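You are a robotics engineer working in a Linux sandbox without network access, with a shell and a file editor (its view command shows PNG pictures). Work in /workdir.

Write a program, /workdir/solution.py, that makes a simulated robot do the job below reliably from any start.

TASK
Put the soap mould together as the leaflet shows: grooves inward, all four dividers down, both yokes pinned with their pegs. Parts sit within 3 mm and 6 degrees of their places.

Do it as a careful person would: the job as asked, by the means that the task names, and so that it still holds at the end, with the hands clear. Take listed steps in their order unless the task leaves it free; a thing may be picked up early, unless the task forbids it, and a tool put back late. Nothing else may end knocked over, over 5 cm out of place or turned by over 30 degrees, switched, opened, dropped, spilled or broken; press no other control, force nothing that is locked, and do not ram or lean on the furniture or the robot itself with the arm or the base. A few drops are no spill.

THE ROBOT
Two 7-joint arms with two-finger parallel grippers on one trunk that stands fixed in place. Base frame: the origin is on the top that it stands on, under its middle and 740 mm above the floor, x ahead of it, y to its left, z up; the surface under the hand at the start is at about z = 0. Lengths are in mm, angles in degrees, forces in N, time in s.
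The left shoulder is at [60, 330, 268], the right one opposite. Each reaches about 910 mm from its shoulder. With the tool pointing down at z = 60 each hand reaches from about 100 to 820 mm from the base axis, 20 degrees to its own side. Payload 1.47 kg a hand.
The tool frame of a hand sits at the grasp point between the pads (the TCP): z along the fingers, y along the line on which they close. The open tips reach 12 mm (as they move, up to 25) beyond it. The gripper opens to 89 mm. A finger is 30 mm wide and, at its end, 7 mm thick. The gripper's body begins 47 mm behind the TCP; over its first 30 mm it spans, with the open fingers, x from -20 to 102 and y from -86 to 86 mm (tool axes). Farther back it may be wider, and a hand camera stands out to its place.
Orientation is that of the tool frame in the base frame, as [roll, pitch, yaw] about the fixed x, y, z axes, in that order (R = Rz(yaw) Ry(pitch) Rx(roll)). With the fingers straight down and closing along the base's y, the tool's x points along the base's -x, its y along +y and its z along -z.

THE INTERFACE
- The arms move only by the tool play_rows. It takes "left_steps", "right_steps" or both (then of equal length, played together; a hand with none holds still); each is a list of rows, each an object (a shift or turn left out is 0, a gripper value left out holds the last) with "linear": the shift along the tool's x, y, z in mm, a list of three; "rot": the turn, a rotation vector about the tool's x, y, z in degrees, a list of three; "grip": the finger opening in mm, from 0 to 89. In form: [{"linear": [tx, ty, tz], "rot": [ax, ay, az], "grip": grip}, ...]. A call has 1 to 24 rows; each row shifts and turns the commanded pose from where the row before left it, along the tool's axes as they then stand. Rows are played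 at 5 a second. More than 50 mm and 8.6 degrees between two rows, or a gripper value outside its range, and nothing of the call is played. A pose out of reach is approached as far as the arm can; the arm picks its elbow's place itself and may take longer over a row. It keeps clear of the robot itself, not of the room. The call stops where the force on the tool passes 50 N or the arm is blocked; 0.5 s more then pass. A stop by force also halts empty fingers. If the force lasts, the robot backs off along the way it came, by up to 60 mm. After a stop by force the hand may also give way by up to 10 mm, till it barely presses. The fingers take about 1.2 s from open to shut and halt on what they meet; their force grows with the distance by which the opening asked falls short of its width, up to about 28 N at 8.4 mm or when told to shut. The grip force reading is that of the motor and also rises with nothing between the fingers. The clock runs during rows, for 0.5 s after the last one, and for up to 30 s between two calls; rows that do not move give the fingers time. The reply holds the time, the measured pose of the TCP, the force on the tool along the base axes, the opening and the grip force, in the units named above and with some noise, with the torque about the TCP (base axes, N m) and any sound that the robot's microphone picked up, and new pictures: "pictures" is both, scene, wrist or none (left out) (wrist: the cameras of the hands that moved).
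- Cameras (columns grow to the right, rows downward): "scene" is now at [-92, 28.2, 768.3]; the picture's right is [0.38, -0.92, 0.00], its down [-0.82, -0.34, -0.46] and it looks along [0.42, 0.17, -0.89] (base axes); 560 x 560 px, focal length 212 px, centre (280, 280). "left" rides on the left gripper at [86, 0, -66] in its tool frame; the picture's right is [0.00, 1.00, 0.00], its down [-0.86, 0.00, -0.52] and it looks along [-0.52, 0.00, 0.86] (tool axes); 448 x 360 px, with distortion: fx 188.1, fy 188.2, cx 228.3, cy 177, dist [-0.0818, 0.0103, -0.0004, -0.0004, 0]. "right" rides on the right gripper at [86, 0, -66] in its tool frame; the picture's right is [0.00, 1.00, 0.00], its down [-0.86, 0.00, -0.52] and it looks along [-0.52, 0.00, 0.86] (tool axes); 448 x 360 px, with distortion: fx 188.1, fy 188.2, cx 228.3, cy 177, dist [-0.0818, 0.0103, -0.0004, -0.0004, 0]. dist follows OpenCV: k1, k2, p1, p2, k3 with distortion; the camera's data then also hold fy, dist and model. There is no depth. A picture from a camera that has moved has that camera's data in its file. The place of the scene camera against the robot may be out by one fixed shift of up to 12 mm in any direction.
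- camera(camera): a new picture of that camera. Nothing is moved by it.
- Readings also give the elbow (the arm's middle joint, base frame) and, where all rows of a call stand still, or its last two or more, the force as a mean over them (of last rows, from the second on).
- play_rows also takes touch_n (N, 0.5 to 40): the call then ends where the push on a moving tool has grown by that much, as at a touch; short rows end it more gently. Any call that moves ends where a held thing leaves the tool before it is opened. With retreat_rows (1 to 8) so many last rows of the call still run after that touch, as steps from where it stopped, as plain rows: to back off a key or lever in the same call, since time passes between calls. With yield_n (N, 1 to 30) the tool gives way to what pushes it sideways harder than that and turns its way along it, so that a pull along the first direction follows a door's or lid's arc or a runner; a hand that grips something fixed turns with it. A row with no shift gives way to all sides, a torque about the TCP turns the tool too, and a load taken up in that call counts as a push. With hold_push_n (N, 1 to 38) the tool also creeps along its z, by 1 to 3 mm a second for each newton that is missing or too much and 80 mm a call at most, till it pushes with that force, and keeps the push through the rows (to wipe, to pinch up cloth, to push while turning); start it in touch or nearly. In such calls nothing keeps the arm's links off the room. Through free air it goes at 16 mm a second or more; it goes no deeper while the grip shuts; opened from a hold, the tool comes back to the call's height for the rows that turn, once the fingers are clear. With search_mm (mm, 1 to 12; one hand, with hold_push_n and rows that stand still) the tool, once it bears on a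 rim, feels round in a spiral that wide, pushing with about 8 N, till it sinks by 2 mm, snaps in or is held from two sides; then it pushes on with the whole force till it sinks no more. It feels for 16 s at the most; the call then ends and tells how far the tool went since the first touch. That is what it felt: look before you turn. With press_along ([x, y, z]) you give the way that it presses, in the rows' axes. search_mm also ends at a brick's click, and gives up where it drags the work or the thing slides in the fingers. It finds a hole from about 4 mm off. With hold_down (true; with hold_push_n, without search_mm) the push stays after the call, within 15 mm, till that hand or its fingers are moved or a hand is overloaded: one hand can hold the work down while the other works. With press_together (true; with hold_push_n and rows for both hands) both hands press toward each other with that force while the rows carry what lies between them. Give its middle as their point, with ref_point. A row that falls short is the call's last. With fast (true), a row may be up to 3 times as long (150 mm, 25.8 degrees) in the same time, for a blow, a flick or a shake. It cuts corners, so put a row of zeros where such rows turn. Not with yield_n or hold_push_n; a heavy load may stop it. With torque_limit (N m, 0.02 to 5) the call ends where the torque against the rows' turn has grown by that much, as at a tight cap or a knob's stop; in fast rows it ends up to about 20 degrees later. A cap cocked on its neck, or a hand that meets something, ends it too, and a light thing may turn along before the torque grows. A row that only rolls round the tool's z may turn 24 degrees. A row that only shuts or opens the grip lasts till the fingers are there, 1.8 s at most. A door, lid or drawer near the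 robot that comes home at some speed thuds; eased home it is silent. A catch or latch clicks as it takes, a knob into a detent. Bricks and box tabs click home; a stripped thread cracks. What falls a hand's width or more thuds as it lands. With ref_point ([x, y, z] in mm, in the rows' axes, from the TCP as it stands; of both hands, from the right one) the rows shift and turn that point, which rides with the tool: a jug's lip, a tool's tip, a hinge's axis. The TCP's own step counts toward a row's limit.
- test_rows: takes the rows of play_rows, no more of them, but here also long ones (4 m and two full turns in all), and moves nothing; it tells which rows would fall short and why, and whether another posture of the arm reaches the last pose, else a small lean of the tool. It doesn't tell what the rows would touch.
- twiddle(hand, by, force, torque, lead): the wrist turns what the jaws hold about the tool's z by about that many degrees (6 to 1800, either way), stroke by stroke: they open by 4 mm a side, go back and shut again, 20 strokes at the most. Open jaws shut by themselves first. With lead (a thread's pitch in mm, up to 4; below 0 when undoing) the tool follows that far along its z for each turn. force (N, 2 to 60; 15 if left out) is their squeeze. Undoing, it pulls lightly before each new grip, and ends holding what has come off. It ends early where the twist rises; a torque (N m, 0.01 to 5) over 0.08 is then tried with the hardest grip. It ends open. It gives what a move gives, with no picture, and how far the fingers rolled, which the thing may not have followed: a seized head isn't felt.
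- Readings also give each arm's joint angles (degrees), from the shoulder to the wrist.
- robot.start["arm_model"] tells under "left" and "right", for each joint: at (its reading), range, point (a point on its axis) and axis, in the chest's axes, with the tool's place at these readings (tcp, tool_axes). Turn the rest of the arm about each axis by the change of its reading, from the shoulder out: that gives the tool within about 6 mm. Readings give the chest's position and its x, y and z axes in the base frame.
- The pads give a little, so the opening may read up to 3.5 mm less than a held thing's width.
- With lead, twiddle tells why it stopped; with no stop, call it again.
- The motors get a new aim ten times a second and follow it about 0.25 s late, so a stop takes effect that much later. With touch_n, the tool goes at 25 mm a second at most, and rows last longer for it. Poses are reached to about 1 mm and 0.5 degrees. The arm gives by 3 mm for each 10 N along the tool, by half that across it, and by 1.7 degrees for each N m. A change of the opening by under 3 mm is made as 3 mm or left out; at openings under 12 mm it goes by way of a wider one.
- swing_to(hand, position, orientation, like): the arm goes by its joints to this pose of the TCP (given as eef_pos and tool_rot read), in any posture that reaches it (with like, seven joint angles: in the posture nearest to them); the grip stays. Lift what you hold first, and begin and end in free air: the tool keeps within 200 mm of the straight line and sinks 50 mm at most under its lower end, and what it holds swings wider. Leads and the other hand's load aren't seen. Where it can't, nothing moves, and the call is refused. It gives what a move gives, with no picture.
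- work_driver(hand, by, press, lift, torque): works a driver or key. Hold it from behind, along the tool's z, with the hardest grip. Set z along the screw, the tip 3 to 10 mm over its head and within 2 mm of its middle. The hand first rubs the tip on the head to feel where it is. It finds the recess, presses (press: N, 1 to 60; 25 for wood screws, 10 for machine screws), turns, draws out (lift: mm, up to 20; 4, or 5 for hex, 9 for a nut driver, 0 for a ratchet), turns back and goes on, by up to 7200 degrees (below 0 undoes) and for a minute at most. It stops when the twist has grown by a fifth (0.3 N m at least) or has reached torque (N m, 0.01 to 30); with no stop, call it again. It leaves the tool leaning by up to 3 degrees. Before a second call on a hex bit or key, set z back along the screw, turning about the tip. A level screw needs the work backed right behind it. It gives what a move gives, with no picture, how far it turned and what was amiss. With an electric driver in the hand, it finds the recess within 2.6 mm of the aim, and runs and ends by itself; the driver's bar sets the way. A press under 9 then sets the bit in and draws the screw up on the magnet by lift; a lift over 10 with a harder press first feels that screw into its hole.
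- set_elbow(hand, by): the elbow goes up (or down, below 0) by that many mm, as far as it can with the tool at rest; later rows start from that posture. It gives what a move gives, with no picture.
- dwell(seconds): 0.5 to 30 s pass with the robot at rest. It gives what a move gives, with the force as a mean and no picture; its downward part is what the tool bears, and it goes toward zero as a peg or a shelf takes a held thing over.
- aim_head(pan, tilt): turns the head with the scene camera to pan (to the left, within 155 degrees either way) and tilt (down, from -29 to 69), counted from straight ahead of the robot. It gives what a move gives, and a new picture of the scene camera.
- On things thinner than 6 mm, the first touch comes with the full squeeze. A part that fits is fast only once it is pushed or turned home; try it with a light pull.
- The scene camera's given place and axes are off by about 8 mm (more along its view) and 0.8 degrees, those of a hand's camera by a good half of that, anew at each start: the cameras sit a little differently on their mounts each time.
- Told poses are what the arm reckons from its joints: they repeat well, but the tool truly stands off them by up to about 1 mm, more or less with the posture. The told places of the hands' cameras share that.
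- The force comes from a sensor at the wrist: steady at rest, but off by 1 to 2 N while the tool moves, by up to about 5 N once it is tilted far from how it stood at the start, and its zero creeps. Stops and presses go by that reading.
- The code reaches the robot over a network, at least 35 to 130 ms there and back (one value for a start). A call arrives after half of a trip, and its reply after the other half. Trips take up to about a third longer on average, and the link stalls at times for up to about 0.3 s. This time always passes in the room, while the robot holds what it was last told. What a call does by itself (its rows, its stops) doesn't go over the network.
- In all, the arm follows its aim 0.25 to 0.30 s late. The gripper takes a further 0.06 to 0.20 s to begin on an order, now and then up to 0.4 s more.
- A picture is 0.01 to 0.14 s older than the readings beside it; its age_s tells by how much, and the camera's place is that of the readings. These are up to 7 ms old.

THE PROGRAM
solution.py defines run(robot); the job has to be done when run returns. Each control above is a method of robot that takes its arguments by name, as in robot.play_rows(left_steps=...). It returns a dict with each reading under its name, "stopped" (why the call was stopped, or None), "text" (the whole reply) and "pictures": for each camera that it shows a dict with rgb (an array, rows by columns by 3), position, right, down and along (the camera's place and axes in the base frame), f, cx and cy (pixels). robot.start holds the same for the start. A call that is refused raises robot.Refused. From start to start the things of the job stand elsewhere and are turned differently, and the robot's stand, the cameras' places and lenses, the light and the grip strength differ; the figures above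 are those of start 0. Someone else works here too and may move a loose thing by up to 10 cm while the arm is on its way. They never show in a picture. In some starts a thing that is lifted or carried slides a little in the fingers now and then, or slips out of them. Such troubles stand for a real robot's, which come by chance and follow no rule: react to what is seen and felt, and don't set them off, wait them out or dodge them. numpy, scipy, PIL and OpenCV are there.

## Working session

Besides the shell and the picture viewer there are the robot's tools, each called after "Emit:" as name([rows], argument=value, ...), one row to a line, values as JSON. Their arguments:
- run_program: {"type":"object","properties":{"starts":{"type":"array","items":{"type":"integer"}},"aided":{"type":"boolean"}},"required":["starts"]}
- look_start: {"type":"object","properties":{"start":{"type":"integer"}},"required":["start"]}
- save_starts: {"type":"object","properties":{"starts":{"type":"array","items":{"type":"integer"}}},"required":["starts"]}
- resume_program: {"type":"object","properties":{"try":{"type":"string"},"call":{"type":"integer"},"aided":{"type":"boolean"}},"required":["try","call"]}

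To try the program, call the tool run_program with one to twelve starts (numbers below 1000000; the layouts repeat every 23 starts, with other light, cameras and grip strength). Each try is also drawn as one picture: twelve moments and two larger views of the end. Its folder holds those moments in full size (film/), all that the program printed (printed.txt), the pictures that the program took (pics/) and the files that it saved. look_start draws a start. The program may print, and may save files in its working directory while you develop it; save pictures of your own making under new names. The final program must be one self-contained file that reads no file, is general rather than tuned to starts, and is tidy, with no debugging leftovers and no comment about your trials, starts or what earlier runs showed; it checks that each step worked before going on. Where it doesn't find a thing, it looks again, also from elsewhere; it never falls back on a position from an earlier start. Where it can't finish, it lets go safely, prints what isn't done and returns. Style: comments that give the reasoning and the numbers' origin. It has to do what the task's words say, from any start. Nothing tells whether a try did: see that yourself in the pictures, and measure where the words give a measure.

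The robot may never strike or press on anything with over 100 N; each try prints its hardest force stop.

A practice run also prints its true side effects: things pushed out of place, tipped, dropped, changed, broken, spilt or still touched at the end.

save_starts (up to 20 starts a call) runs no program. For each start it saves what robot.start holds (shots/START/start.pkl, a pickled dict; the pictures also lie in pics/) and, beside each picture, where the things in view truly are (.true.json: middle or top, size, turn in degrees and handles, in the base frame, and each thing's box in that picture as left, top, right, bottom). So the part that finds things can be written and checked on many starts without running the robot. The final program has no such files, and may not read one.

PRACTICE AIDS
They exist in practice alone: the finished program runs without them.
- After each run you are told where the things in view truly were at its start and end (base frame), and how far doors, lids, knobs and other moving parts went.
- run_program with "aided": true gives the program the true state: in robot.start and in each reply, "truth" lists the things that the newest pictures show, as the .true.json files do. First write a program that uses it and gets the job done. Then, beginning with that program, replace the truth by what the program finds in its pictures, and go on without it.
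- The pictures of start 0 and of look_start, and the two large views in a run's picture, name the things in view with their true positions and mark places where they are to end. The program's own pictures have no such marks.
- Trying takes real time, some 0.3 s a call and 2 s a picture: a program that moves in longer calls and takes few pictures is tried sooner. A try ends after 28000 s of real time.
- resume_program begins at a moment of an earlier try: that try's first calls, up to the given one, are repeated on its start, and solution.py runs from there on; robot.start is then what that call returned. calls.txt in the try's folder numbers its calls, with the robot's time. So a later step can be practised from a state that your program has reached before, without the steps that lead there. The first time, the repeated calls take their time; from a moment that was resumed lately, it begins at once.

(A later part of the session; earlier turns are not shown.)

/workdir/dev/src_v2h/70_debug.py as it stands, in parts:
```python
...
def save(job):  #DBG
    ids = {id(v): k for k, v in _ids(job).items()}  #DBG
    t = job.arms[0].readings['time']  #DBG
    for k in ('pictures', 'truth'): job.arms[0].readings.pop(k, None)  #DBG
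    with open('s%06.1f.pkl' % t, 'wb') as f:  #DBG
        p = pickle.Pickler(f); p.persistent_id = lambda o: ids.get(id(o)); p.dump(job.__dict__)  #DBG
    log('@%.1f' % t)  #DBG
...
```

Emit:
run_program(starts=[413,414,415,416,417,418,419,420,421,422,423])

```text
start 413: the program ran to its end; ended at 774 s after 426 calls; force stops 0; side effects: none; picture: runs/058_start413/film.png
truly, at the start (base frame, mm): mould base middle [181.0, 55.0, 10.0], turned -95.0 degrees; grooved side middle [187.0, 414.0, 33.0], turned 103.0 degrees; end block middle [343.0, 336.0, 28.0], turned -116.0 degrees; blue yoke middle [416.0, 436.0, 15.0], turned -113.0 degrees; locking peg middle [206.0, -279.0, 25.0], turned 121.0 degrees; grooved side middle [266.0, -286.0, 33.0], turned -88.0 degrees; end block middle [343.0, -5.0, 28.0], turned 26.0 degrees; blue yoke middle [380.0, 232.0, 15.0], turned -62.0 degrees; locking peg middle [505.0, -304.0, 25.0], turned 137.0 degrees; divider middle [404.0, -113.0, 42.0], turned -98.0 degrees; divider middle [397.0, -163.0, 42.0], turned -98.0 degrees; divider middle [390.0, -212.0, 42.0], turned -98.0 degrees; divider middle [383.0, -262.0, 42.0], turned -98.0 degrees; divider holder middle [389.0, -217.0, 9.0], turned -98.0 degrees; leaflet middle [629.0, 63.0, 133.0], turned -94.0 degrees
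truly, at the end (base frame, mm): mould base middle [182.0, 48.0, 10.0], turned -95.0 degrees; grooved side middle [136.0, 51.0, 44.0], turned 85.0 degrees; end block middle [190.0, 151.0, 48.0], turned -95.0 degrees; blue yoke middle [190.0, 151.0, 76.0], turned -95.0 degrees; locking peg middle [191.0, 151.0, 86.0], turned 100.0 degrees; grooved side middle [227.0, 44.0, 44.0], turned -95.0 degrees; end block middle [173.0, -56.0, 48.0], turned -95.0 degrees; blue yoke middle [173.0, -56.0, 76.0], turned -95.0 degrees; locking peg middle [173.0, -56.0, 86.0], turned 148.0 degrees; divider middle [183.0, 67.0, 58.0], turned -95.0 degrees; divider middle [180.0, 28.0, 58.0], turned -95.0 degrees; divider middle [186.0, 106.0, 58.0], turned 85.0 degrees; divider middle [176.0, -11.0, 58.0], turned 85.0 degrees; divider holder middle [389.0, -217.0, 9.0], turned -98.0 degrees
The mould is put together.

start 414: the program ran to its end; ended at 748 s after 415 calls; force stops 0; side effects: none; picture: runs/058_start414/film.png
truly, at the start (base frame, mm): mould base middle [322.0, 222.0, 10.0], turned -77.0 degrees; grooved side middle [242.0, 544.0, 33.0], turned 92.0 degrees; end block middle [163.0, 220.0, 28.0], turned 12.0 degrees; locking peg middle [291.0, 26.0, 25.0], turned -107.0 degrees; grooved side middle [141.0, -55.0, 33.0], turned -92.0 degrees; end block middle [423.0, 469.0, 28.0], turned 1.0 degrees; blue yoke middle [346.0, 574.0, 15.0], turned -162.0 degrees; locking peg middle [470.0, -63.0, 25.0], turned -29.0 degrees; divider middle [337.0, -49.0, 42.0], turned -81.0 degrees; divider middle [344.0, -98.0, 42.0], turned -81.0 degrees; divider middle [352.0, -147.0, 42.0], turned -81.0 degrees; divider middle [360.0, -197.0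, 42.0], turned -81.0 degrees; leaflet middle [599.0, 236.0, 133.0], turned -85.0 degrees; divider holder middle [353.0, -152.0, 9.0], turned -81.0 degrees; soap pot middle [630.0, 690.0, 65.0], turned -82.0 degrees
truly, at the end (base frame, mm): mould base middle [325.0, 222.0, 10.0], turned -77.0 degrees; grooved side middle [370.0, 232.0, 44.0], turned -77.0 degrees; end block middle [303.0, 323.0, 48.0], turned 103.0 degrees; blue yoke middle [303.0, 324.0, 76.0], turned 103.0 degrees; locking peg middle [303.0, 324.0, 86.0], turned 1.0 degrees; grooved side middle [281.0, 212.0, 44.0], turned 103.0 degrees; end block middle [348.0, 121.0, 48.0], turned -78.0 degrees; blue yoke middle [349.0, 120.0, 76.0], turned 103.0 degrees; locking peg middle [349.0, 120.0, 86.0], turned 75.0 degrees; divider middle [329.0, 203.0, 58.0], turned -77.0 degrees; divider middle [321.0, 241.0, 58.0], turned -77.0 degrees; divider middle [338.0, 164.0, 58.0], turned -78.0 degrees; divider middle [313.0, 278.0, 58.0], turned -77.0 degrees; leaflet middle [599.0, 236.0, 133.0], turned -85.0 degrees; divider holder middle [353.0, -152.0, 9.0], turned -81.0 degrees
The mould is put together.

start 415: the program ran to its end; ended at 752 s after 420 calls; force stops 0; side effects: none; picture: runs/058_start415/film.png
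truly, at the start (base frame, mm): mould base middle [231.0, -117.0, 10.0], turned -176.0 degrees; grooved side middle [282.0, 299.0, 33.0], turned 79.0 degrees; end block middle [401.0, 275.0, 28.0], turned 105.0 degrees; blue yoke middle [432.0, 124.0, 15.0], turned 3.0 degrees; grooved side middle [247.0, -408.0, 33.0], turned -90.0 degrees; end block middle [165.0, 137.0, 28.0], turned -86.0 degrees; blue yoke middle [460.0, 420.0, 15.0], turned -25.0 degrees; locking peg middle [499.0, -363.0, 25.0], turned 5.0 degrees; divider middle [350.0, -299.0, 42.0], turned -89.0 degrees; divider middle [350.0, -349.0, 42.0], turned -89.0 degrees; divider middle [351.0, -399.0, 42.0], turned -89.0 degrees; divider middle [351.0, -449.0, 42.0], turned -89.0 degrees; leaflet middle [606.0, -106.0, 133.0], turned -94.0 degrees; divider holder middle [351.0, -404.0, 9.0], turned -89.0 degrees
truly, at the end (base frame, mm): mould base middle [231.0, -115.0, 10.0], turned -176.0 degrees; grooved side middle [229.0, -69.0, 44.0], turned 4.0 degrees; end block middle [335.0, -108.0, 48.0], turned 3.0 degrees; blue yoke middle [335.0, -109.0, 76.0], turned 3.0 degrees; locking peg middle [128.0, -121.0, 86.0], turned -107.0 degrees; grooved side middle [234.0, -160.0, 44.0], turned -176.0 degrees; end block middle [128.0, -122.0, 48.0], turned -177.0 degrees; blue yoke middle [128.0, -122.0, 76.0], turned 4.0 degrees; locking peg middle [335.0, -108.0, 86.0], turned -140.0 degrees; divider middle [289.0, -111.0, 58.0], turned 4.0 degrees; divider middle [173.0, -118.0, 58.0], turned 3.0 degrees; divider middle [212.0, -116.0, 58.0], turned 4.0 degrees; divider middle [251.0, -113.0, 58.0], turned 3.0 degrees; soap pot middle [630.0, 440.0, 65.0], turned -82.0 degrees
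The mould is put together.

start 416: the program ran to its end; ended at 211 s after 95 calls; force stops 0; side effects: mould side is still touched; picture: runs/058_start416/film.png
truly, at the start (base frame, mm): mould base middle [240.0, 16.0, 10.0], turned -89.0 degrees; grooved side middle [249.0, 366.0, 33.0], turned 96.0 degrees; end block middle [36.0, 216.0, 28.0], turned -170.0 degrees; blue yoke middle [449.0, 241.0, 15.0], turned 57.0 degrees; grooved side middle [176.0, -308.0, 33.0], turned -80.0 degrees; end block middle [391.0, 131.0, 28.0], turned 59.0 degrees; blue yoke middle [291.0, 548.0, 15.0], turned 77.0 degrees; divider middle [442.0, -122.0, 42.0], turned -100.0 degrees; divider middle [434.0, -171.0, 42.0], turned -100.0 degrees; divider middle [426.0, -220.0, 42.0], turned -100.0 degrees; divider middle [417.0, -270.0, 42.0], turned -100.0 degrees; divider holder middle [425.0, -225.0, 9.0], turned -100.0 degrees; leaflet middle [634.0, -77.0, 133.0], turned -95.0 degrees
truly, at the end (base frame, mm): mould base middle [239.0, 12.0, 10.0], turned -89.0 degrees; grooved side middle [284.0, 12.0, 44.0], turned -89.0 degrees; end block middle [36.0, 216.0, 28.0], turned -170.0 degrees; blue yoke middle [449.0, 241.0, 15.0], turned 57.0 degrees; grooved side middle [150.0, -251.0, 31.0], turned -75.0 degrees; end block middle [391.0, 131.0, 28.0], turned 59.0 degrees; blue yoke middle [291.0, 548.0, 15.0], turned 77.0 degrees; locking peg middle [269.0, -470.0, 25.0], turned 171.0 degrees; divider middle [442.0, -122.0, 42.0], turned -100.0 degrees; divider middle [434.0, -171.0, 42.0], turned -100.0 degrees; divider middle [426.0, -220.0, 42.0], turned -100.0 degrees; divider middle [417.0, -270.0, 42.0], turned -100.0 degrees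; divider holder middle [425.0, -225.0, 9.0], turned -100.0 degrees; leaflet middle [634.0, -77.0, 133.0], turned -95.0 degrees; soap pot middle [630.0, 490.0, 65.0], turned -82.0 degrees
Trying again: the grooved side has slipped out of the fingers.
Not finished: no arm can get at the grooved side. Not in place: 1 x grooved side, 2 x end block, 4 x divider, 2 x yoke, 2 x peg.

start 417: the program ran to its end; ended at 778 s after 422 calls; force stops 0; side effects: none; picture: runs/058_start417/film.png
truly, at the start (base frame, mm): mould base middle [287.0, 132.0, 10.0], turned -90.0 degrees; grooved side middle [237.0, 452.0, 33.0], turned 98.0 degrees; end block middle [154.0, 127.0, 28.0], turned 42.0 degrees; blue yoke middle [415.0, 397.0, 15.0], turned 106.0 degrees; locking peg middle [205.0, -253.0, 25.0], turned 168.0 degrees; grooved side middle [127.0, -116.0, 33.0], turned -70.0 degrees; end block middle [405.0, 262.0, 28.0], turned -169.0 degrees; blue yoke middle [413.0, 527.0, 15.0], turned 93.0 degrees; locking peg middle [443.0, -261.0, 25.0], turned -174.0 degrees; divider middle [336.0, -102.0, 42.0], turned -92.0 degrees; divider middle [334.0, -152.0, 42.0], turned -92.0 degrees; divider middle [332.0, -202.0, 42.0], turned -92.0 degrees; divider middle [330.0, -252.0, 42.0], turned -92.0 degrees; leaflet middle [619.0, 178.0, 133.0], turned -92.0 degrees; divider holder middle [332.0, -207.0, 9.0], turned -92.0 degrees; soap pot middle [630.0, 590.0, 65.0], turned -82.0 degrees
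truly, at the end (base frame, mm): mould base middle [291.0, 131.0, 10.0], turned -91.0 degrees; grooved side middle [336.0, 129.0, 44.0], turned -91.0 degrees; end block middle [293.0, 234.0, 48.0], turned 89.0 degrees; blue yoke middle [288.0, 27.0, 76.0], turned 89.0 degrees; locking peg middle [293.0, 235.0, 86.0], turned 138.0 degrees; grooved side middle [245.0, 131.0, 44.0], turned 89.0 degrees; end block middle [288.0, 27.0, 48.0], turned -91.0 degrees; blue yoke middle [293.0, 234.0, 76.0], turned -91.0 degrees; locking peg middle [288.0, 27.0, 86.0], turned 5.0 degrees; divider middle [290.0, 111.0, 58.0], turned -91.0 degrees; divider middle [292.0, 189.0, 58.0], turned -91.0 degrees; divider middle [290.0, 72.0, 58.0], turned -91.0 degrees; divider middle [291.0, 150.0, 58.0], turned -91.0 degrees; divider holder middle [332.0, -207.0, 9.0], turned -92.0 degrees; leaflet middle [619.0, 178.0, 133.0], turned -92.0 degrees
The mould is put together.

start 418: the program ran to its end; ended at 822 s after 446 calls; force stops 0; side effects: none; picture: runs/058_start418/film.png
truly, at the start (base frame, mm): mould base middle [242.0, 16.0, 10.0], turned -93.0 degrees; grooved side middle [250.0, 315.0, 33.0], turned 99.0 degrees; end block middle [358.0, -76.0, 28.0], turned -168.0 degrees; blue yoke middle [413.0, 153.0, 15.0], turned -36.0 degrees; locking peg middle [412.0, -185.0, 25.0], turned 9.0 degrees; grooved side middle [185.0, -329.0, 33.0], turned -84.0 degrees; end block middle [461.0, 276.0, 28.0], turned -178.0 degrees; blue yoke middle [357.0, 401.0, 15.0], turned -132.0 degrees; locking peg middle [441.0, -348.0, 25.0], turned -80.0 degrees; divider middle [329.0, -224.0, 42.0], turned -93.0 degrees; divider middle [327.0,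 -273.0, 42.0], turned -93.0 degrees; divider middle [325.0, -323.0, 42.0], turned -93.0 degrees; divider middle [323.0, -373.0, 42.0], turned -93.0 degrees; leaflet middle [629.0, 16.0, 133.0], turned -91.0 degrees; divider holder middle [325.0, -328.0, 9.0], turned -93.0 degrees
truly, at the end (base frame, mm): mould base middle [244.0, 14.0, 10.0], turned -94.0 degrees; grooved side middle [290.0, 11.0, 44.0], turned -94.0 degrees; end block middle [251.0, 118.0, 48.0], turned 86.0 degrees; blue yoke middle [238.0, -90.0, 76.0], turned -94.0 degrees; locking peg middle [238.0, -90.0, 86.0], turned 157.0 degrees; grooved side middle [199.0, 17.0, 44.0], turned 86.0 degrees; end block middle [238.0, -90.0, 48.0], turned 86.0 degrees; blue yoke middle [251.0, 117.0, 76.0], turned -94.0 degrees; locking peg middle [251.0, 118.0, 86.0], turned -83.0 degrees; divider middle [243.0, -5.0, 58.0], turned -94.0 degrees; divider middle [248.0, 72.0, 58.0], turned -94.0 degrees; divider middle [246.0, 34.0, 58.0], turned -94.0 degrees; divider middle [240.0, -44.0, 58.0], turned -94.0 degrees; divider holder middle [325.0, -328.0, 9.0], turned -93.0 degrees
Trying again: the grooved side does not show where it was.
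The mould is put together.

start 419: the program ran to its end; ended at 777 s after 415 calls; force stops 0; side effects: none; picture: runs/058_start419/film.png
truly, at the start (base frame, mm): mould base middle [313.0, 276.0, 10.0], turned -7.0 degrees; end block middle [407.0, 520.0, 28.0], turned -77.0 degrees; blue yoke middle [73.0, 503.0, 15.0], turned 17.0 degrees; locking peg middle [240.0, 154.0, 25.0], turned 108.0 degrees; grooved side middle [166.0, -23.0, 33.0], turned -101.0 degrees; end block middle [435.0, 444.0, 28.0], turned -163.0 degrees; blue yoke middle [418.0, 726.0, 15.0], turned 48.0 degrees; locking peg middle [498.0, 135.0, 25.0], turned -46.0 degrees; divider middle [442.0, 63.0, 42.0], turned -108.0 degrees; divider middle [427.0, 16.0, 42.0], turned -108.0 degrees; divider middle [411.0, -32.0, 42.0], turned -108.0 degrees; divider middle [396.0, -80.0, 42.0], turned -108.0 degrees; divider holder middle [410.0, -37.0, 9.0], turned -108.0 degrees; leaflet middle [608.0, 377.0, 133.0], turned -91.0 degrees
truly, at the end (base frame, mm): mould base middle [314.0, 276.0, 10.0], turned -8.0 degrees; grooved side middle [320.0, 321.0, 44.0], turned -8.0 degrees; end block middle [211.0, 290.0, 48.0], turned -8.0 degrees; blue yoke middle [212.0, 290.0, 76.0], turned 172.0 degrees; locking peg middle [212.0, 290.0, 86.0], turned 176.0 degrees; grooved side middle [308.0, 231.0, 44.0], turned 172.0 degrees; end block middle [417.0, 262.0, 48.0], turned 172.0 degrees; blue yoke middle [417.0, 262.0, 76.0], turned 172.0 degrees; divider middle [255.0, 285.0, 58.0], turned 172.0 degrees; divider middle [294.0, 279.0, 58.0], turned 172.0 degrees; divider middle [372.0, 269.0, 58.0], turned 172.0 degrees; divider middle [333.0, 273.0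, 58.0], turned -7.0 degrees; divider holder middle [410.0, -37.0, 9.0], turned -108.0 degrees; leaflet middle [608.0, 377.0, 133.0], turned -91.0 degrees
The mould is put together.

start 420: the program ran to its end; ended at 938 s after 516 calls; force stops 0; side effects: none; picture: runs/058_start420/film.png
truly, at the start (base frame, mm): mould base middle [176.0, 14.0, 10.0], turned -99.0 degrees; grooved side middle [215.0, 358.0, 33.0], turned 88.0 degrees; end block middle [154.0, 283.0, 28.0], turned -29.0 degrees; blue yoke middle [406.0, 315.0, 15.0], turned -101.0 degrees; locking peg middle [90.0, -216.0, 25.0], turned -9.0 degrees; grooved side middle [241.0, -324.0, 33.0], turned -108.0 degrees; end block middle [418.0, 167.0, 28.0], turned 40.0 degrees; blue yoke middle [307.0, 422.0, 15.0], turned 146.0 degrees; locking peg middle [369.0, -109.0, 25.0], turned 112.0 degrees; divider middle [387.0, -211.0, 42.0], turned -92.0 degrees; divider middle [385.0, -261.0, 42.0], turned -92.0 degrees; divider middle [384.0, -311.0, 42.0], turned -92.0 degrees; divider middle [383.0, -361.0, 42.0], turned -92.0 degrees; divider holder middle [384.0, -316.0, 9.0], turned -92.0 degrees; leaflet middle [640.0, -78.0, 133.0], turned -90.0 degrees
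truly, at the end (base frame, mm): mould base middle [178.0, 13.0, 10.0], turned -99.0 degrees; grooved side middle [133.0, 20.0, 44.0], turned 81.0 degrees; end block middle [160.0, -90.0, 48.0], turned -99.0 degrees; blue yoke middle [194.0, 115.0, 76.0], turned -99.0 degrees; locking peg middle [161.0, -90.0, 86.0], turned 12.0 degrees; grooved side middle [223.0, 5.0, 44.0], turned -99.0 degrees; end block middle [194.0, 116.0, 48.0], turned 80.0 degrees; blue yoke middle [160.0, -91.0, 76.0], turned 81.0 degrees; locking peg middle [194.0, 115.0, 86.0], turned -164.0 degrees; divider middle [181.0, 33.0, 58.0], turned -99.0 degrees; divider middle [187.0, 71.0, 58.0], turned -99.0 degrees; divider middle [168.0, -45.0, 58.0], turned 81.0 degrees; divider middle [174.0, -6.0, 58.0], turned -100.0 degrees; divider holder middle [384.0, -316.0, 9.0], turned -92.0 degrees
Trying again: the end block has slipped out of the fingers.
Trying again: the yoke has slipped out of the fingers.
The mould is put together.

start 421: the program ran to its end; ended at 1803 s after 765 calls; force stops 0; side effects: none; picture: runs/058_start421/film.png
truly, at the start (base frame, mm): mould base middle [304.0, 49.0, 10.0], turned -17.0 degrees; grooved side middle [240.0, 467.0, 33.0], turned 88.0 degrees; end block middle [182.0, 232.0, 28.0], turned -90.0 degrees; blue yoke middle [409.0, 511.0, 15.0], turned -178.0 degrees; locking peg middle [172.0, -106.0, 25.0], turned -8.0 degrees; grooved side middle [235.0, -220.0, 33.0], turned -90.0 degrees; end block middle [394.0, 234.0, 28.0], turned 131.0 degrees; locking peg middle [86.0, -168.0, 25.0], turned -162.0 degrees; divider middle [328.0, -130.0, 42.0], turned -73.0 degrees; divider middle [343.0, -178.0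, 42.0], turned -73.0 degrees; divider middle [358.0, -226.0, 42.0], turned -73.0 degrees; divider middle [372.0, -273.0, 42.0], turned -73.0 degrees; divider holder middle [359.0, -230.0, 9.0], turned -73.0 degrees; leaflet middle [641.0, 180.0, 133.0], turned -91.0 degrees
truly, at the end (base frame, mm): mould base middle [313.0, 47.0, 10.0], turned -18.0 degrees; grooved side middle [299.0, 4.0, 44.0], turned 162.0 degrees; end block middle [214.0, 79.0, 48.0], turned -18.0 degrees; blue yoke middle [408.0, 511.0, 15.0], turned -178.0 degrees; locking peg middle [172.0, -106.0, 25.0], turned -8.0 degrees; grooved side middle [326.0, 90.0, 44.0], turned -18.0 degrees; end block middle [412.0, 15.0, 48.0], turned 162.0 degrees; blue yoke middle [104.0, 461.0, 15.0], turned -148.0 degrees; locking peg middle [86.0, -168.0, 25.0], turned -162.0 degrees; divider middle [454.0, 469.0, 18.0], turned -159.0 degrees; divider middle [331.0, 41.0, 58.0], turned 162.0 degrees; divider middle [369.0, 29.0, 58.0], turned 162.0 degrees; divider middle [256.0, 65.0, 58.0], turned -18.0 degrees; divider holder middle [359.0, -231.0, 9.0], turned -73.0 degrees; leaflet middle [641.0, 180.0, 133.0], turned -91.0 degrees
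Trying again: the grooved side did not go down.
Trying again: the grooved side did not go down.
Trying again: the grooved side did not go down.
Trying again: the end block has slipped out of the fingers.
Trying again: the divider has slipped out of the fingers.
Trying again: the fingers did not get hold of the divider.
Trying again: the divider has slipped out of the fingers.
Trying again: the divider was not handed over: stopped in row 4 (right hand): the held thing left the tool; the commanded pose is now the measured one.
Trying again: the divider has slipped out of the fingers.
Trying again: the fingers did not get hold of the divider.
Trying again: the divider does not show where it was.
Not finished: no arm can get at the divider. Not in place: 1 x divider, 2 x yoke, 2 x peg.

start 422: the program ran to its end; ended at 779 s after 432 calls; force stops 0; side effects: none; picture: runs/058_start422/film.png
truly, at the start (base frame, mm): mould base middle [305.0, 118.0, 10.0], turned 1.0 degrees; grooved side middle [247.0, 491.0, 33.0], turned 65.0 degrees; end block middle [324.0, 261.0, 28.0], turned 131.0 degrees; blue yoke middle [401.0, 413.0, 15.0], turned -176.0 degrees; locking peg middle [265.0, -40.0, 25.0], turned -45.0 degrees; grooved side middle [284.0, -199.0, 33.0], turned -89.0 degrees; end block middle [196.0, 289.0, 28.0], turned -53.0 degrees; blue yoke middle [416.0, 620.0, 15.0], turned -75.0 degrees; locking peg middle [99.0, -4.0, 25.0], turned -173.0 degrees; divider middle [412.0, -137.0, 42.0], turned -103.0 degrees; divider middle [401.0, -186.0, 42.0], turned -103.0 degrees; divider middle [390.0, -234.0, 42.0], turned -103.0 degrees; divider middle [379.0, -283.0, 42.0], turned -103.0 degrees; divider holder middle [389.0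, -239.0, 9.0], turned -103.0 degrees; leaflet middle [645.0, 165.0, 133.0], turned -87.0 degrees; soap pot middle [630.0, 590.0, 65.0], turned -82.0 degrees
truly, at the end (base frame, mm): mould base middle [305.0, 117.0, 10.0], turned 1.0 degrees; grooved side middle [304.0, 162.0, 44.0], turned 1.0 degrees; end block middle [409.0, 118.0, 48.0], turned -179.0 degrees; blue yoke middle [410.0, 118.0, 76.0], turned -179.0 degrees; locking peg middle [409.0, 118.0, 86.0], turned -44.0 degrees; grooved side middle [306.0, 71.0, 44.0], turned -179.0 degrees; end block middle [201.0, 115.0, 48.0], turned -179.0 degrees; blue yoke middle [200.0, 115.0, 76.0], turned -179.0 degrees; locking peg middle [201.0, 115.0, 86.0], turned 100.0 degrees; divider middle [285.0, 117.0, 58.0], turned 1.0 degrees; divider middle [363.0, 118.0, 58.0], turned 1.0 degrees; divider middle [246.0, 116.0, 58.0], turned 1.0 degrees; divider middle [325.0, 117.0, 58.0], turned 1.0 degrees; leaflet middle [645.0, 165.0, 133.0], turned -87.0 degrees; divider holder middle [388.0, -240.0, 9.0], turned -103.0 degrees
Trying again: the yoke does not show where it was.
The mould is put together.

start 423: the program ran to its end; ended at 787 s after 423 calls; force stops 0; side effects: none; picture: runs/058_start423/film.png
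truly, at the start (base frame, mm): mould base middle [303.0, -110.0, 10.0], turned -154.0 degrees; grooved side middle [319.0, 196.0, 33.0], turned 79.0 degrees; end block middle [419.0, 198.0, 28.0], turned -25.0 degrees; blue yoke middle [23.0, 167.0, 15.0], turned -61.0 degrees; locking peg middle [397.0, -593.0, 25.0], turned 167.0 degrees; grooved side middle [236.0, -435.0, 33.0], turned -88.0 degrees; end block middle [432.0, 76.0, 28.0], turned -102.0 degrees; blue yoke middle [288.0, 423.0, 15.0], turned -53.0 degrees; locking peg middle [480.0, -358.0, 25.0], turned 110.0 degrees; divider middle [342.0, -304.0, 42.0], turned -97.0 degrees; divider middle [336.0, -354.0, 42.0], turned -97.0 degrees; divider middle [330.0, -403.0, 42.0], turned -97.0 degrees; divider middle [323.0, -453.0, 42.0], turned -97.0 degrees; divider holder middle [329.0, -408.0, 9.0], turned -97.0 degrees; leaflet middle [632.0, -121.0, 133.0], turned -87.0 degrees
truly, at the end (base frame, mm): mould base middle [303.0, -109.0, 10.0], turned -154.0 degrees; grooved side middle [284.0, -67.0, 44.0], turned 26.0 degrees; end block middle [397.0, -64.0, 48.0], turned -154.0 degrees; blue yoke middle [209.0, -154.0, 76.0], turned 26.0 degrees; locking peg middle [397.0, -64.0, 86.0], turned 162.0 degrees; grooved side middle [323.0, -149.0, 44.0], turned -154.0 degrees; end block middle [209.0, -154.0, 48.0], turned 26.0 degrees; blue yoke middle [397.0, -64.0, 76.0], turned -154.0 degrees; locking peg middle [209.0, -153.0, 86.0], turned -1.0 degrees; divider middle [286.0, -117.0, 58.0], turned 26.0 degrees; divider middle [251.0, -134.0, 58.0], turned 26.0 degrees; divider middle [356.0, -83.0, 58.0], turned -154.0 degrees; divider middle [321.0, -100.0, 58.0], turned 26.0 degrees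; soap pot middle [630.0, 390.0, 65.0], turned -82.0 degrees; divider holder middle [329.0, -408.0, 9.0], turned -97.0 degrees; leaflet middle [632.0, -121.0, 133.0], turned -87.0 degrees
The mould is put together.
```

```bash
cd /workdir
cat dev/x_truth.py dev/x_stop.py; ls runs/058_start416/pics | tail -20; tail -30 runs/058_start416/calls.txt
```

```text
import glob, json
from PIL import Image
_survey = Job.survey
SH={'mould base':BASE,'grooved side':SIDE,'end block':END,'blue yoke':YOKE,'divider':DIVIDER,'divider holder':HOLDER,'locking peg':PEG}
def survey(self):
    fs = sorted(glob.glob(f'/workdir/runs/{RUN}/pics/*.png'), key=lambda f: int(f.split('/')[-1].split('_')[0]))[3:]
    def nxt():
        f = fs.pop(0); p = json.load(open(f[:-3] + 'json')); p['rgb'] = np.array(Image.open(f).convert('RGB'))
        arm = self.arms['right' in f.split('/')[-1]]
        return View(p, arm.camera, pose(p['position'], turn_of(np.array([p[k] for k in ('right', 'down', 'along')], float).T)) @ inv(HAND_CAMERA), 89)
    def first():
        V = [nxt() for _ in range(8)]; first_calibration(V[:4]); first_calibration(V[4:]); return V
    self.first_views = first; self.look_at = lambda *a: [nxt()]
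    _survey(self); del self.first_views, self.look_at
    robot = self.arms[0].robot; T = {}
    for c in ('scene', 'left', 'right'):
        for t in robot.camera(camera=c)['truth']:
            if t['name'] in SH: T[t['name'], tuple(np.round(t['centre']))] = t
    T = list(T.values())
    for t in T: log('truth', t['name'], t['centre'], t['yaw'], t['tilt'])
    for b in (self.base, self.holder):
        t = [t for t in T if SH[t['name']] is b.shape]
        if t: b.put(pose((*t[0]['centre'][:2], 0), (0, 0, yaw_of(b.T) + wrap(t[0]['yaw'] - yaw_of(b.T), 180))), ON_TABLE)
    for shape in STEPS:
        own = [np.array(t['centre']) for t in T if SH[t['name']] is shape]
        gone = [b for b in self.loose(shape) if min([norm(b.middle - c) for c in own] + [99]) > 5]
        gone.sort(key=lambda b: -b.T[0, 3] if shape is DIVIDER else 0)
        for place in self.vacant(shape):
            mid = apply(self.base.T @ place, shape.bounds.mean(0))
            if gone and (shape in FULL or any(norm(mid - c) < 5 for c in own)): gone.pop(0).put(place, IN_MOULD[shape], self.base)
        if shape in LOST:
            for b in gone: b.put(shift(z=70) @ b.world(), ON_TABLE); b.lost = True; log('lost', shape.name, b.middle)
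    log('vacant', [len(self.vacant(s)) for s in STEPS])
Job.survey = survey
_plan = Job.plan; _n = [0]
def plan(self, shape):
    _n[0] += 1
    if _n[0] > NPLAN: raise SystemExit
    return _plan(self, shape)
Job.plan = plan
046_right.json
046_right.png
053_left.json
053_left.png
065_left.json
065_left.png
068_left.json
068_left.png
081_left.json
081_left.png
092_right.json
092_right.png
104_right.json
104_right.png
107_right.json
107_right.png
110_right.json
110_right.png
114_right.json
114_right.png
66 146.7 s play_rows
67 149.2 s swing_to
68 151.7 s swing_to
69 154.3 s swing_to
70 156.1 s swing_to
71 158.6 s swing_to
72 160.0 s play_rows
73 161.6 s play_rows
74 161.7 s camera
75 164.7 s play_rows
76 167.1 s play_rows
77 168.5 s play_rows
78 170.3 s play_rows
79 171.7 s play_rows
80 174.4 s play_rows
81 176.8 s swing_to
82 177.6 s play_rows
83 179.6 s play_rows
84 179.7 s camera
85 181.5 s swing_to
86 182.3 s play_rows
87 182.4 s camera
88 184.6 s swing_to
89 185.4 s play_rows
90 185.5 s camera
91 187.2 s swing_to
92 188.0 s play_rows
93 188.1 s camera
94 210.0 s play_rows
95 210.8 s play_rows
```

View /workdir/runs/058_start416/film.png

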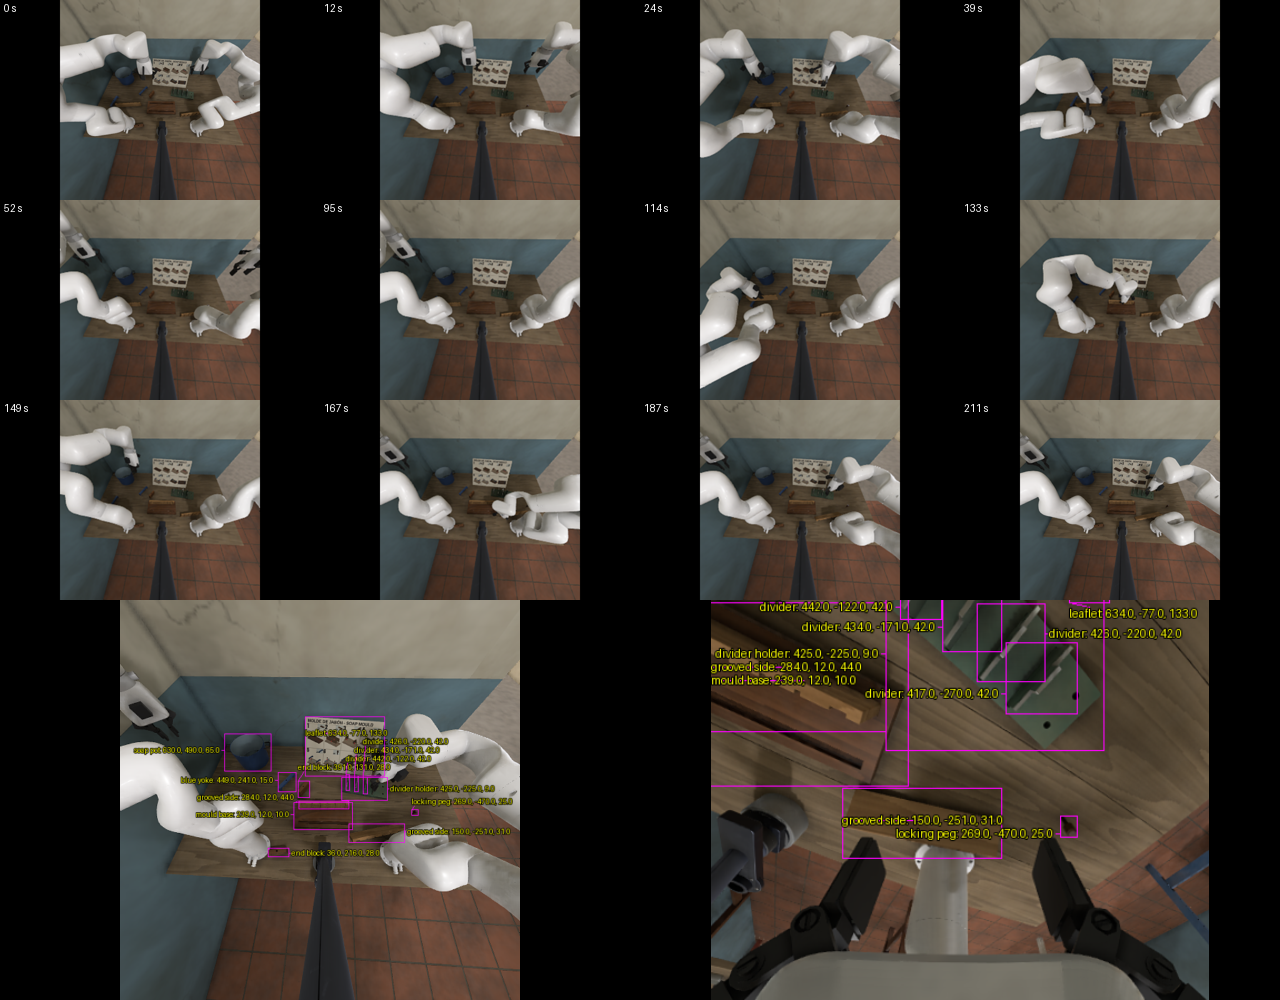

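View /workdir/runs/058_start419/film.png

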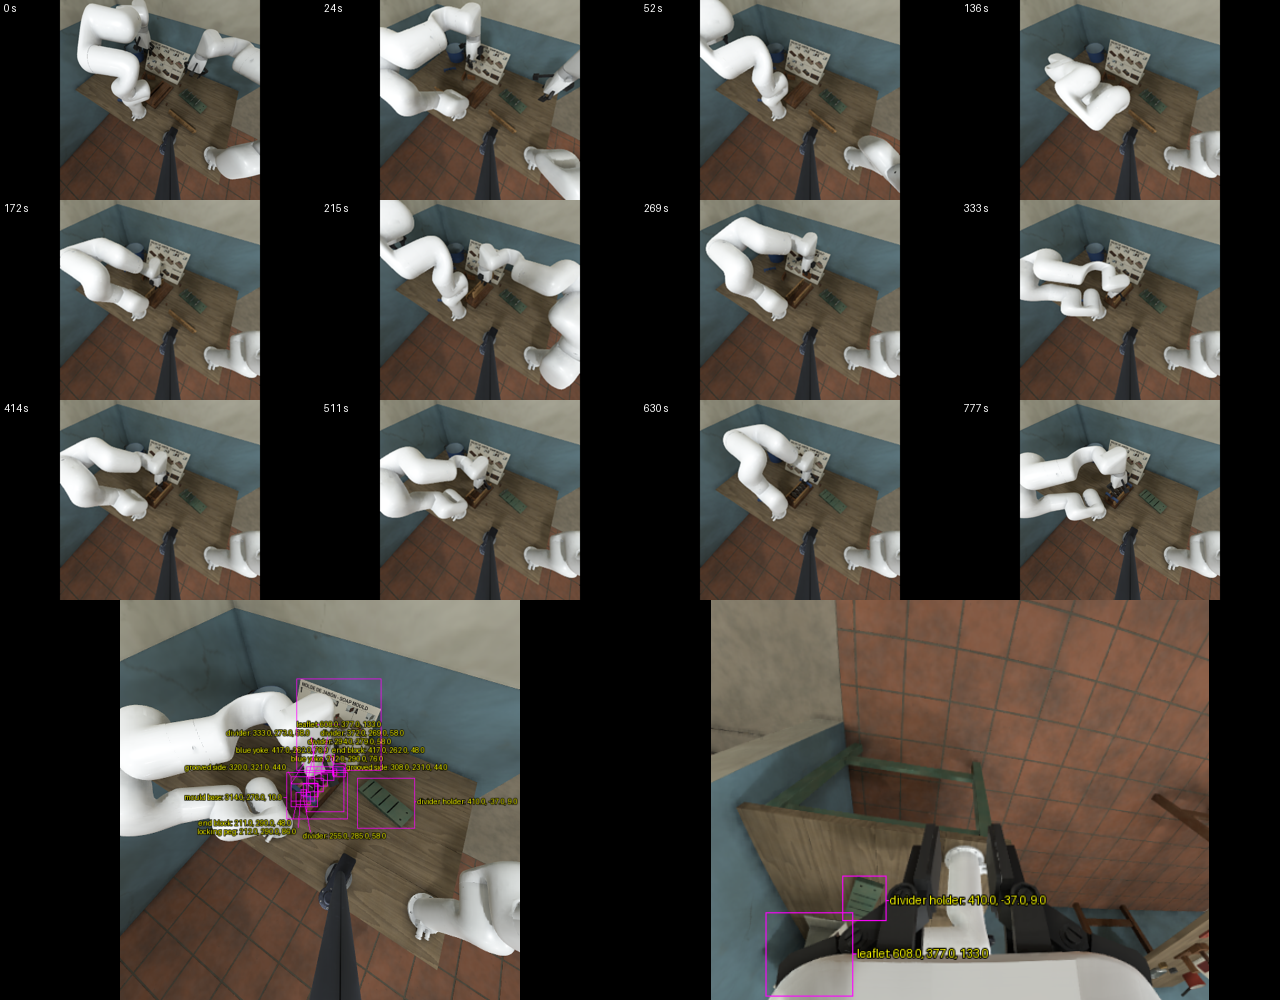

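```bash
cd /workdir; cat dev/pm.py; ls runs/058_start419/pics/*.png | sort -V | tail -3; ls runs/058_start421/pics/*.png | sort -V | tail -50 | xargs -n1 basename | tr '\n' ' '; python - <<'E'
from PIL import Image
import glob
def key(f): return int(f.split('/')[-1].split('_')[0])
fs=sorted(glob.glob('runs/058_start419/pics/*.png'),key=key)[-2:]+sorted(glob.glob('runs/058_start416/pics/*.png'),key=key)[-4:]
W=Image.new('RGB',(448*3,720))
for i,f in enumerate(fs): W.paste(Image.open(f).convert('RGB').point(lambda v:int(255*(v/255)**.7)),(448*(i%3),360*(i//3)))
W.save('dev/a.png')
E
```

```text
# montage of a run's pictures: pm.py RUN first last [cols] [scale]  (indices into the sorted list; negative ok)
import sys,glob
from PIL import Image,ImageDraw
fs=sorted(glob.glob(f'/workdir/runs/{sys.argv[1]}/pics/*.png'),key=lambda f:int(f.split('/')[-1].split('_')[0]))
print(len(fs)); fs=fs[int(sys.argv[2]):int(sys.argv[3]) or None]
c=int(sys.argv[4]) if len(sys.argv)>4 else 4; s=float(sys.argv[5]) if len(sys.argv)>5 else 0.75
w,h=int(448*s),int(360*s); W=Image.new('RGB',(w*c,h*((len(fs)+c-1)//c)))
for i,f in enumerate(fs):
    im=Image.open(f).convert('RGB').point(lambda v:int(255*(v/255)**0.75)).resize((w,h),Image.LANCZOS); ImageDraw.Draw(im).text((3,3),f.split('/')[-1][:-4],fill='yellow'); W.paste(im,(w*(i%c),h*(i//c)))
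W.save('/workdir/dev/pm.png')
runs/058_start419/pics/450_left.png
runs/058_start419/pics/455_left.png
runs/058_start419/pics/458_left.png
459_left.png 468_left.png 470_left.png 489_left.png 498_right.png 507_right.png 509_right.png 528_right.png 536_left.png 546_left.png 548_left.png 566_left.png 572_left.png 591_left.png 603_left.png 610_right.png 616_left.png 619_left.png 624_left.png 646_right.png 663_left.png 670_right.png 676_left.png 679_left.png 687_right.png 702_left.png 712_left.png 721_right.png 725_right.png 732_left.png 736_left.png 742_right.png 750_left.png 762_right.png 768_left.png 771_left.png 776_right.png 779_right.png 782_right.png 786_right.png 789_right.png 793_right.png 797_right.png 801_right.png 804_right.png 809_right.png 815_right.png 818_right.png 821_right.png 824_right.png 
```

View /workdir/dev/a.png

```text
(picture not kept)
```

```bash
cd /workdir; cat src/55_grasps.py; cat src/15_consts.py
```

```text
# ---------------------------------------------------------------- ways to hold a part
# For each kind of part: the width that the fingers take, how far down its top they reach,
# how far from its middle they may do so, and how far above its seat it first meets the mould.
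WIDTH = {SIDE: 16, END: 18, DIVIDER: 5, YOKE: 20, PEG: 18}
REACH = {SIDE: (26,), END: (24,), DIVIDER: (24, 11), YOKE: (12.5,), PEG: (17,)}
OFF_CENTRE = {SIDE: (0, -39, 39, -78, 78), END: (0, -22, 22), DIVIDER: (0,), YOKE: (0, -33, 33), PEG: (0,)}
ENTRY = {SIDE: BASE_TOP - POCKET_FLOOR, END: RIM - BASE_TOP, DIVIDER: RIM - BASE_TOP, YOKE: YOKE_LEGS, PEG: PEG_SHANK}
# The blocks by which a part can be picked up however it lies, and the axes across which.
# Pads touch a round piece only along its middle.
HANDLES = {SIDE: [(SIDE.bounds, (1, 2))], END: [(END.bounds, (0, 1, 2))],
           DIVIDER: [(DIVIDER.hull[0], (0, 1)), (box(15, 2.5, (0, 76)), (1, 2))],
           YOKE: [(box(50, 10, (YOKE_LEGS, 30)), (1, 2))],
           PEG: [(box(2, 9, (PEG_SHANK, 46)), (1,)), (box(2, 3.3, (0, 20)), (1,)), (box(2, 2, (0, 49)), (2,))]}


# The tool's pose in a part's frame, the width between the pads, and how wide they open to get there.
# A grasp `seats` the part if the fingers can stay on all the way into the mould.
Grasp = collections.namedtuple('Grasp', 'cost T width opening seats')


def twins(shape):
    """The turns that leave a part looking the same."""
    return [spin(z=a) for a in range(0, 360, {SIDE: 360, PEG: 15}.get(shape, 180))]


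def all_rests(shape):
    return [rest @ twin for rest in shape.rests for twin in twins(shape)[::6 if shape is PEG else 1]]


@functools.cache
def seating_grasps(shape):
    """Ways to take a part from its top, across its thickness.

    Beside an arm's foot the hand has no room over the part's middle: it may then take it nearer
    an end, and lean in the part's plane. A divider that leans on another is taken by the end of its tab.
    """
    found = []
    for twin, heading, lean, along, reach in itertools.product(
            twins(shape), (0, 180) if shape is SIDE else (0,), (0, -15, 15, -30, 30), OFF_CENTRE[shape], REACH[shape]):
        # The finger's lowest corner goes equally deep at any lean, and nearer the middle as it leans.
        corner = np.copysign(15, lean)
        T = (twin @ pose((along, 0, shape.size[2] - reach), (0, 0, heading))
             @ shift(-corner * (1 - abs(lean) / 45)) @ spin(y=180 - lean) @ shift(-corner, 0, -tip_reach(WIDTH[shape])))
        camera = apply(T, (104, 0, -47))
        if shape.distance(camera[None])[0] > 10:
            cost = (lean / 12) ** 2 + (12 * along / shape.size[0]) ** 2 / 2 + REACH[shape][0] - reach
            found.append(Grasp(cost, T, WIDTH[shape], WIDTH[shape] + 18, True))
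    return sorted(found, key=lambda g: g.cost)


@functools.cache
def jaws_skin(width, opening):
    """Points on what the finger tips sweep as they shut on a thing of this width."""
    return np.concatenate([skin(box(15, (s * (width / 2 + 1.5), s * (opening / 2 + 7)),
                                    tip_reach(width) - np.array([25, 0])), 5) for s in (1, -1)])


def room_for(points, things):
    """Whether points of the hand keep off the table and these things. It may all but touch what a part lies on."""
    return points[:, 2].min() > 1 and all(b.distance(points).min() > (2.5 if b.shape in WIDTH else 1) for b in things)


def neighbours(part, things):
    return [b for b in things if b is not part and b.distance(part.middle[None])[0] < norm(part.shape.size) / 2 + 60]


def lifting_grasps(part, things):
    """Ways to pick a part up however it lies, with the fingers as deep as the things round it allow."""
    shape, world, near, found = part.shape, part.world(), neighbours(part, things), []
    turns = [world]
    if shape is PEG:
        level = world @ spin(z=np.degrees(np.arctan2(world[2, 1], world[2, 0])))
        turns = [level @ spin(z=a) for a in range(0, 180, 30 if abs(world[2, 2]) > 0.9 else 180)]
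    handles = [(block, axis) for block, axes in HANDLES[shape] for axis in axes]
    for T, (block, axis), spare in itertools.product(turns, handles, (18, 7)):
        if abs(T[2, axis]) > 0.6:
            continue
        middle, sides = frame(apply(T, block.mean(0)), T[:3, axis], (0, 0, 1)), block[1] - block[0]
        half, _, top = apply(inv(middle) @ T, corners(block)).max(0)
        width, opening = sides[axis], min(89, round(sides[axis]) + spare)
        hand = np.r_[jaws_skin(width, opening), hand_skin(opening)]
        pad = np.float32([(-15, -25), (15, -25), (15, 0), (-15, 0)] + np.array([0, tip_reach(width)]))
        for heading, lean, along in itertools.product(
                (0, 180), range(-45, 46, 15), {max(0, half - 15) * k for k in (0, -0.5, 0.5, -1, 1)}):
            stance = spin(z=heading) @ spin(y=180 - lean) @ shift(z=-tip_reach(width))
            tools = [middle @ shift(along, 0, height) @ stance for height in np.arange(-8, top + 8, 0.5)]

            def clear(tool):
                points = apply(tool, hand)
                return room_for(points, near) and box_distance(apply(inv(world), points), shape.boxes).min() > 1

            lowest = bisect.bisect(tools, False, key=clear)
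            if lowest == len(tools):
                continue
            # A corner of the pads will do where nothing better is to be had, best right over the part's middle.
            tool = tools[lowest]
            face = cv2.convexHull(np.float32(apply(inv(tool) @ T, corners(block))[:, ::2]))
            area, patch = cv2.intersectConvexConvex(face, pad)
            share = area / min(500, sides.prod() / width)
            if share > 0.05:
                lever = norm((apply(tool, np.insert(patch[:, 0].mean(0), 1, 0)) - part.middle)[:2])
                cost = (lean / 20) ** 2 + (8 * lever / norm(shape.size)) ** 2 + 1 / share + 35 / spare
                found.append(Grasp(cost, inv(world) @ tool, width, opening, False))
    return sorted(found, key=lambda g: g.cost)


def hands_apart(giver, taker):
    """How near two hands on one part come to each other, as the one comes and the other goes."""
    gaps = []
    for a, b in ((giver, taker), (taker, giver)):
        points = np.concatenate([hand_skin(a.opening) - (0, 0, back) for back in (0, 20, 45, 70)])
        points = apply(inv(b.T) @ a.T, points)
        gaps += [box_distance(points, hand_boxes(opening)).min() for opening in (b.width, b.opening)]
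    return min(gaps)


def meetings(giver, taker, side):
    """Poses of a part in mid-air before the trunk, at which two hands on it come from their own sides."""
    tips, wrists = (np.array([apply(g.T, (0, 0, -back)) for g in (giver, taker)]) for back in (0, WRIST[1]))
    between = frame(tips.mean(0), side * (wrists[0] - wrists[1]), (wrists - tips).mean(0) + 5 * giver.T[:3, 0])
    for tilt, at in itertools.product((2, -25, 25, -50, 50, -85, 85, 175),
                                      ((330, 0, 280), (330, 100, 280), (330, -100, 280), (400, 0, 330))):
        yield pose(at, (0, tilt, 0)) @ inv(between)


def way_in(shape, end, face):
    """A part's way into the mould, as poses about its seat, with one lower corner leading.

    Pockets and grooves have no more play than the arm has scatter. So a side's corner dips in well
    clear of the walls and is drawn against the long one and then the short one, which nudges the
    loose base into line. A block or divider feels to and fro for the groove at one end, leans on
    that side a little, and feels for the groove at its other end.
    """
    # The corner's way in from the end wall, in from the long wall and down from the rim; pitch, roll, yaw.
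    if shape is SIDE:
        stages = [(5, 3, -3, 3, 12, 0), (5, 3, 2.5, 3, 12, 0), (5, -2.5, 2.7, 3, 12, 0), (5, -2, 7, 3, 0, 0),
                  (-3, -1.5, 7, 3, 0, 0), (-4, -1.5, 7.5, 1, 0, 0), (-4, -1.5, 7.5, 0, 0, 0)]
    elif shape in (END, DIVIDER):
        stages = [(2, 0, -4, 6, 0, 0), (2, 0, 1.5, 6, 0, 0), (2, 2, 1.7, 6, 0, 0), (2, -2, 1.9, 6, 0, 0),
                  (2, 0, 2.1, 6, 0, 0), (1, 0, 5, 6, 0, 0), (-2, 0, 5.5, 6, 0, 0), (-2, 0, 5.5, 2.8, 0, 0),
                  (-2, 0, 5.5, 2.6, 0, 1.7), (-2, 0, 5.5, 2.4, 0, -1.7), (-2, 0, 5.5, 2.2, 0, 0),
                  (-2, 0, 7, 0, 0, 0), (0, 0, 10, 0, 0, 0)]
    else:
        stages = [(0, 0, -4, 0, 0, 0), (0, 0, 6, 0, 0, 0)]
    corner = shape.bounds[1] * (end, face, 0)
    return [pose(corner + (-end * x, -face * y, ENTRY[shape] - depth), (0, 0, yaw)) @ spin(y=end * pitch)
            @ spin(x=-face * roll) @ shift(*-corner) for x, y, depth, pitch, roll, yaw in stages]


def apart(shape, A, B):
    """How far a part's ends lie apart between two poses of it."""
    points = corners(shape.bounds)
    return norm(apply(A, points) - apply(B, points)).max()


# ---------------------------------------------------------------- the robot
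# Links in the arm's plane as (out, up) at zero angles, from robot.start['arm_model'].
UPPER_ARM, FOREARM, WRIST = np.array([52.5, 293.0]), np.array([-77.5, 342.5]), np.array([76.0, 247.0])
POSTS = np.array([(0, 0), (60, 330), (60, -330)])    # where the mast and the arms stand on the table
# The hand camera in the tool frame, as told: it leans 31 degrees toward the fingers.
HAND_CAMERA = shift(86.5, 0, -66.5) @ spin(y=-31.14) @ spin(z=90)
# Likely errors, as three shifts and three turns: a camera on its mount, an arm at its told pose.
CAMERA_MOUNT = np.array([4, 4, 8, 0.35, 0.35, 0.35])
ARM_SLACK = np.array([0.35, 0.35, 0.35, 0.04, 0.04, 0.04])
EDGE_NOISE = 0.4                # pixels, on a clear edge


def tip_reach(opening):
    """How far the finger tips stand beyond the TCP: they come forward on an arc as they shut."""
    return np.interp(opening, (0, 20, 40, 60, 75, 89), (25, 24.8, 23.3, 20, 16.5, 12))


def gripper_boxes(opening):
    """The hand in the tool frame, as its camera shows it: tips, fingers, links, body."""
    tip, half = tip_reach(opening), opening / 2
    pieces = [(15, half, half + 7, tip - 17, tip), (15, half, half + 12, tip - 37, tip - 15),
              (18, half + 2, half + 22, tip - 50, tip - 35), (18, half + 2, half + 42, -50, tip - 45)]
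    return np.array([box(x, (s * y0, s * y1), (z0, z1)) for x, y0, y1, z0, z1 in pieces for s in (1, -1)]
                    + [box((-20, 45), 86, (-120, -47))])


def hand_boxes(opening):
    """The fingers, the knuckles, the body and the camera, in the tool frame."""
    rest = [box((-22, 45), min(86, opening / 2 + 48), (-80, -47)), box(40, 52, (-170, -80)),
            box((45, 104), 25, (-105, -47))]
    return np.array([*gripper_boxes(opening)[:-1], *rest])


@functools.cache
def hand_skin(opening):
    return np.concatenate([skin(b) for b in hand_boxes(opening)])
```

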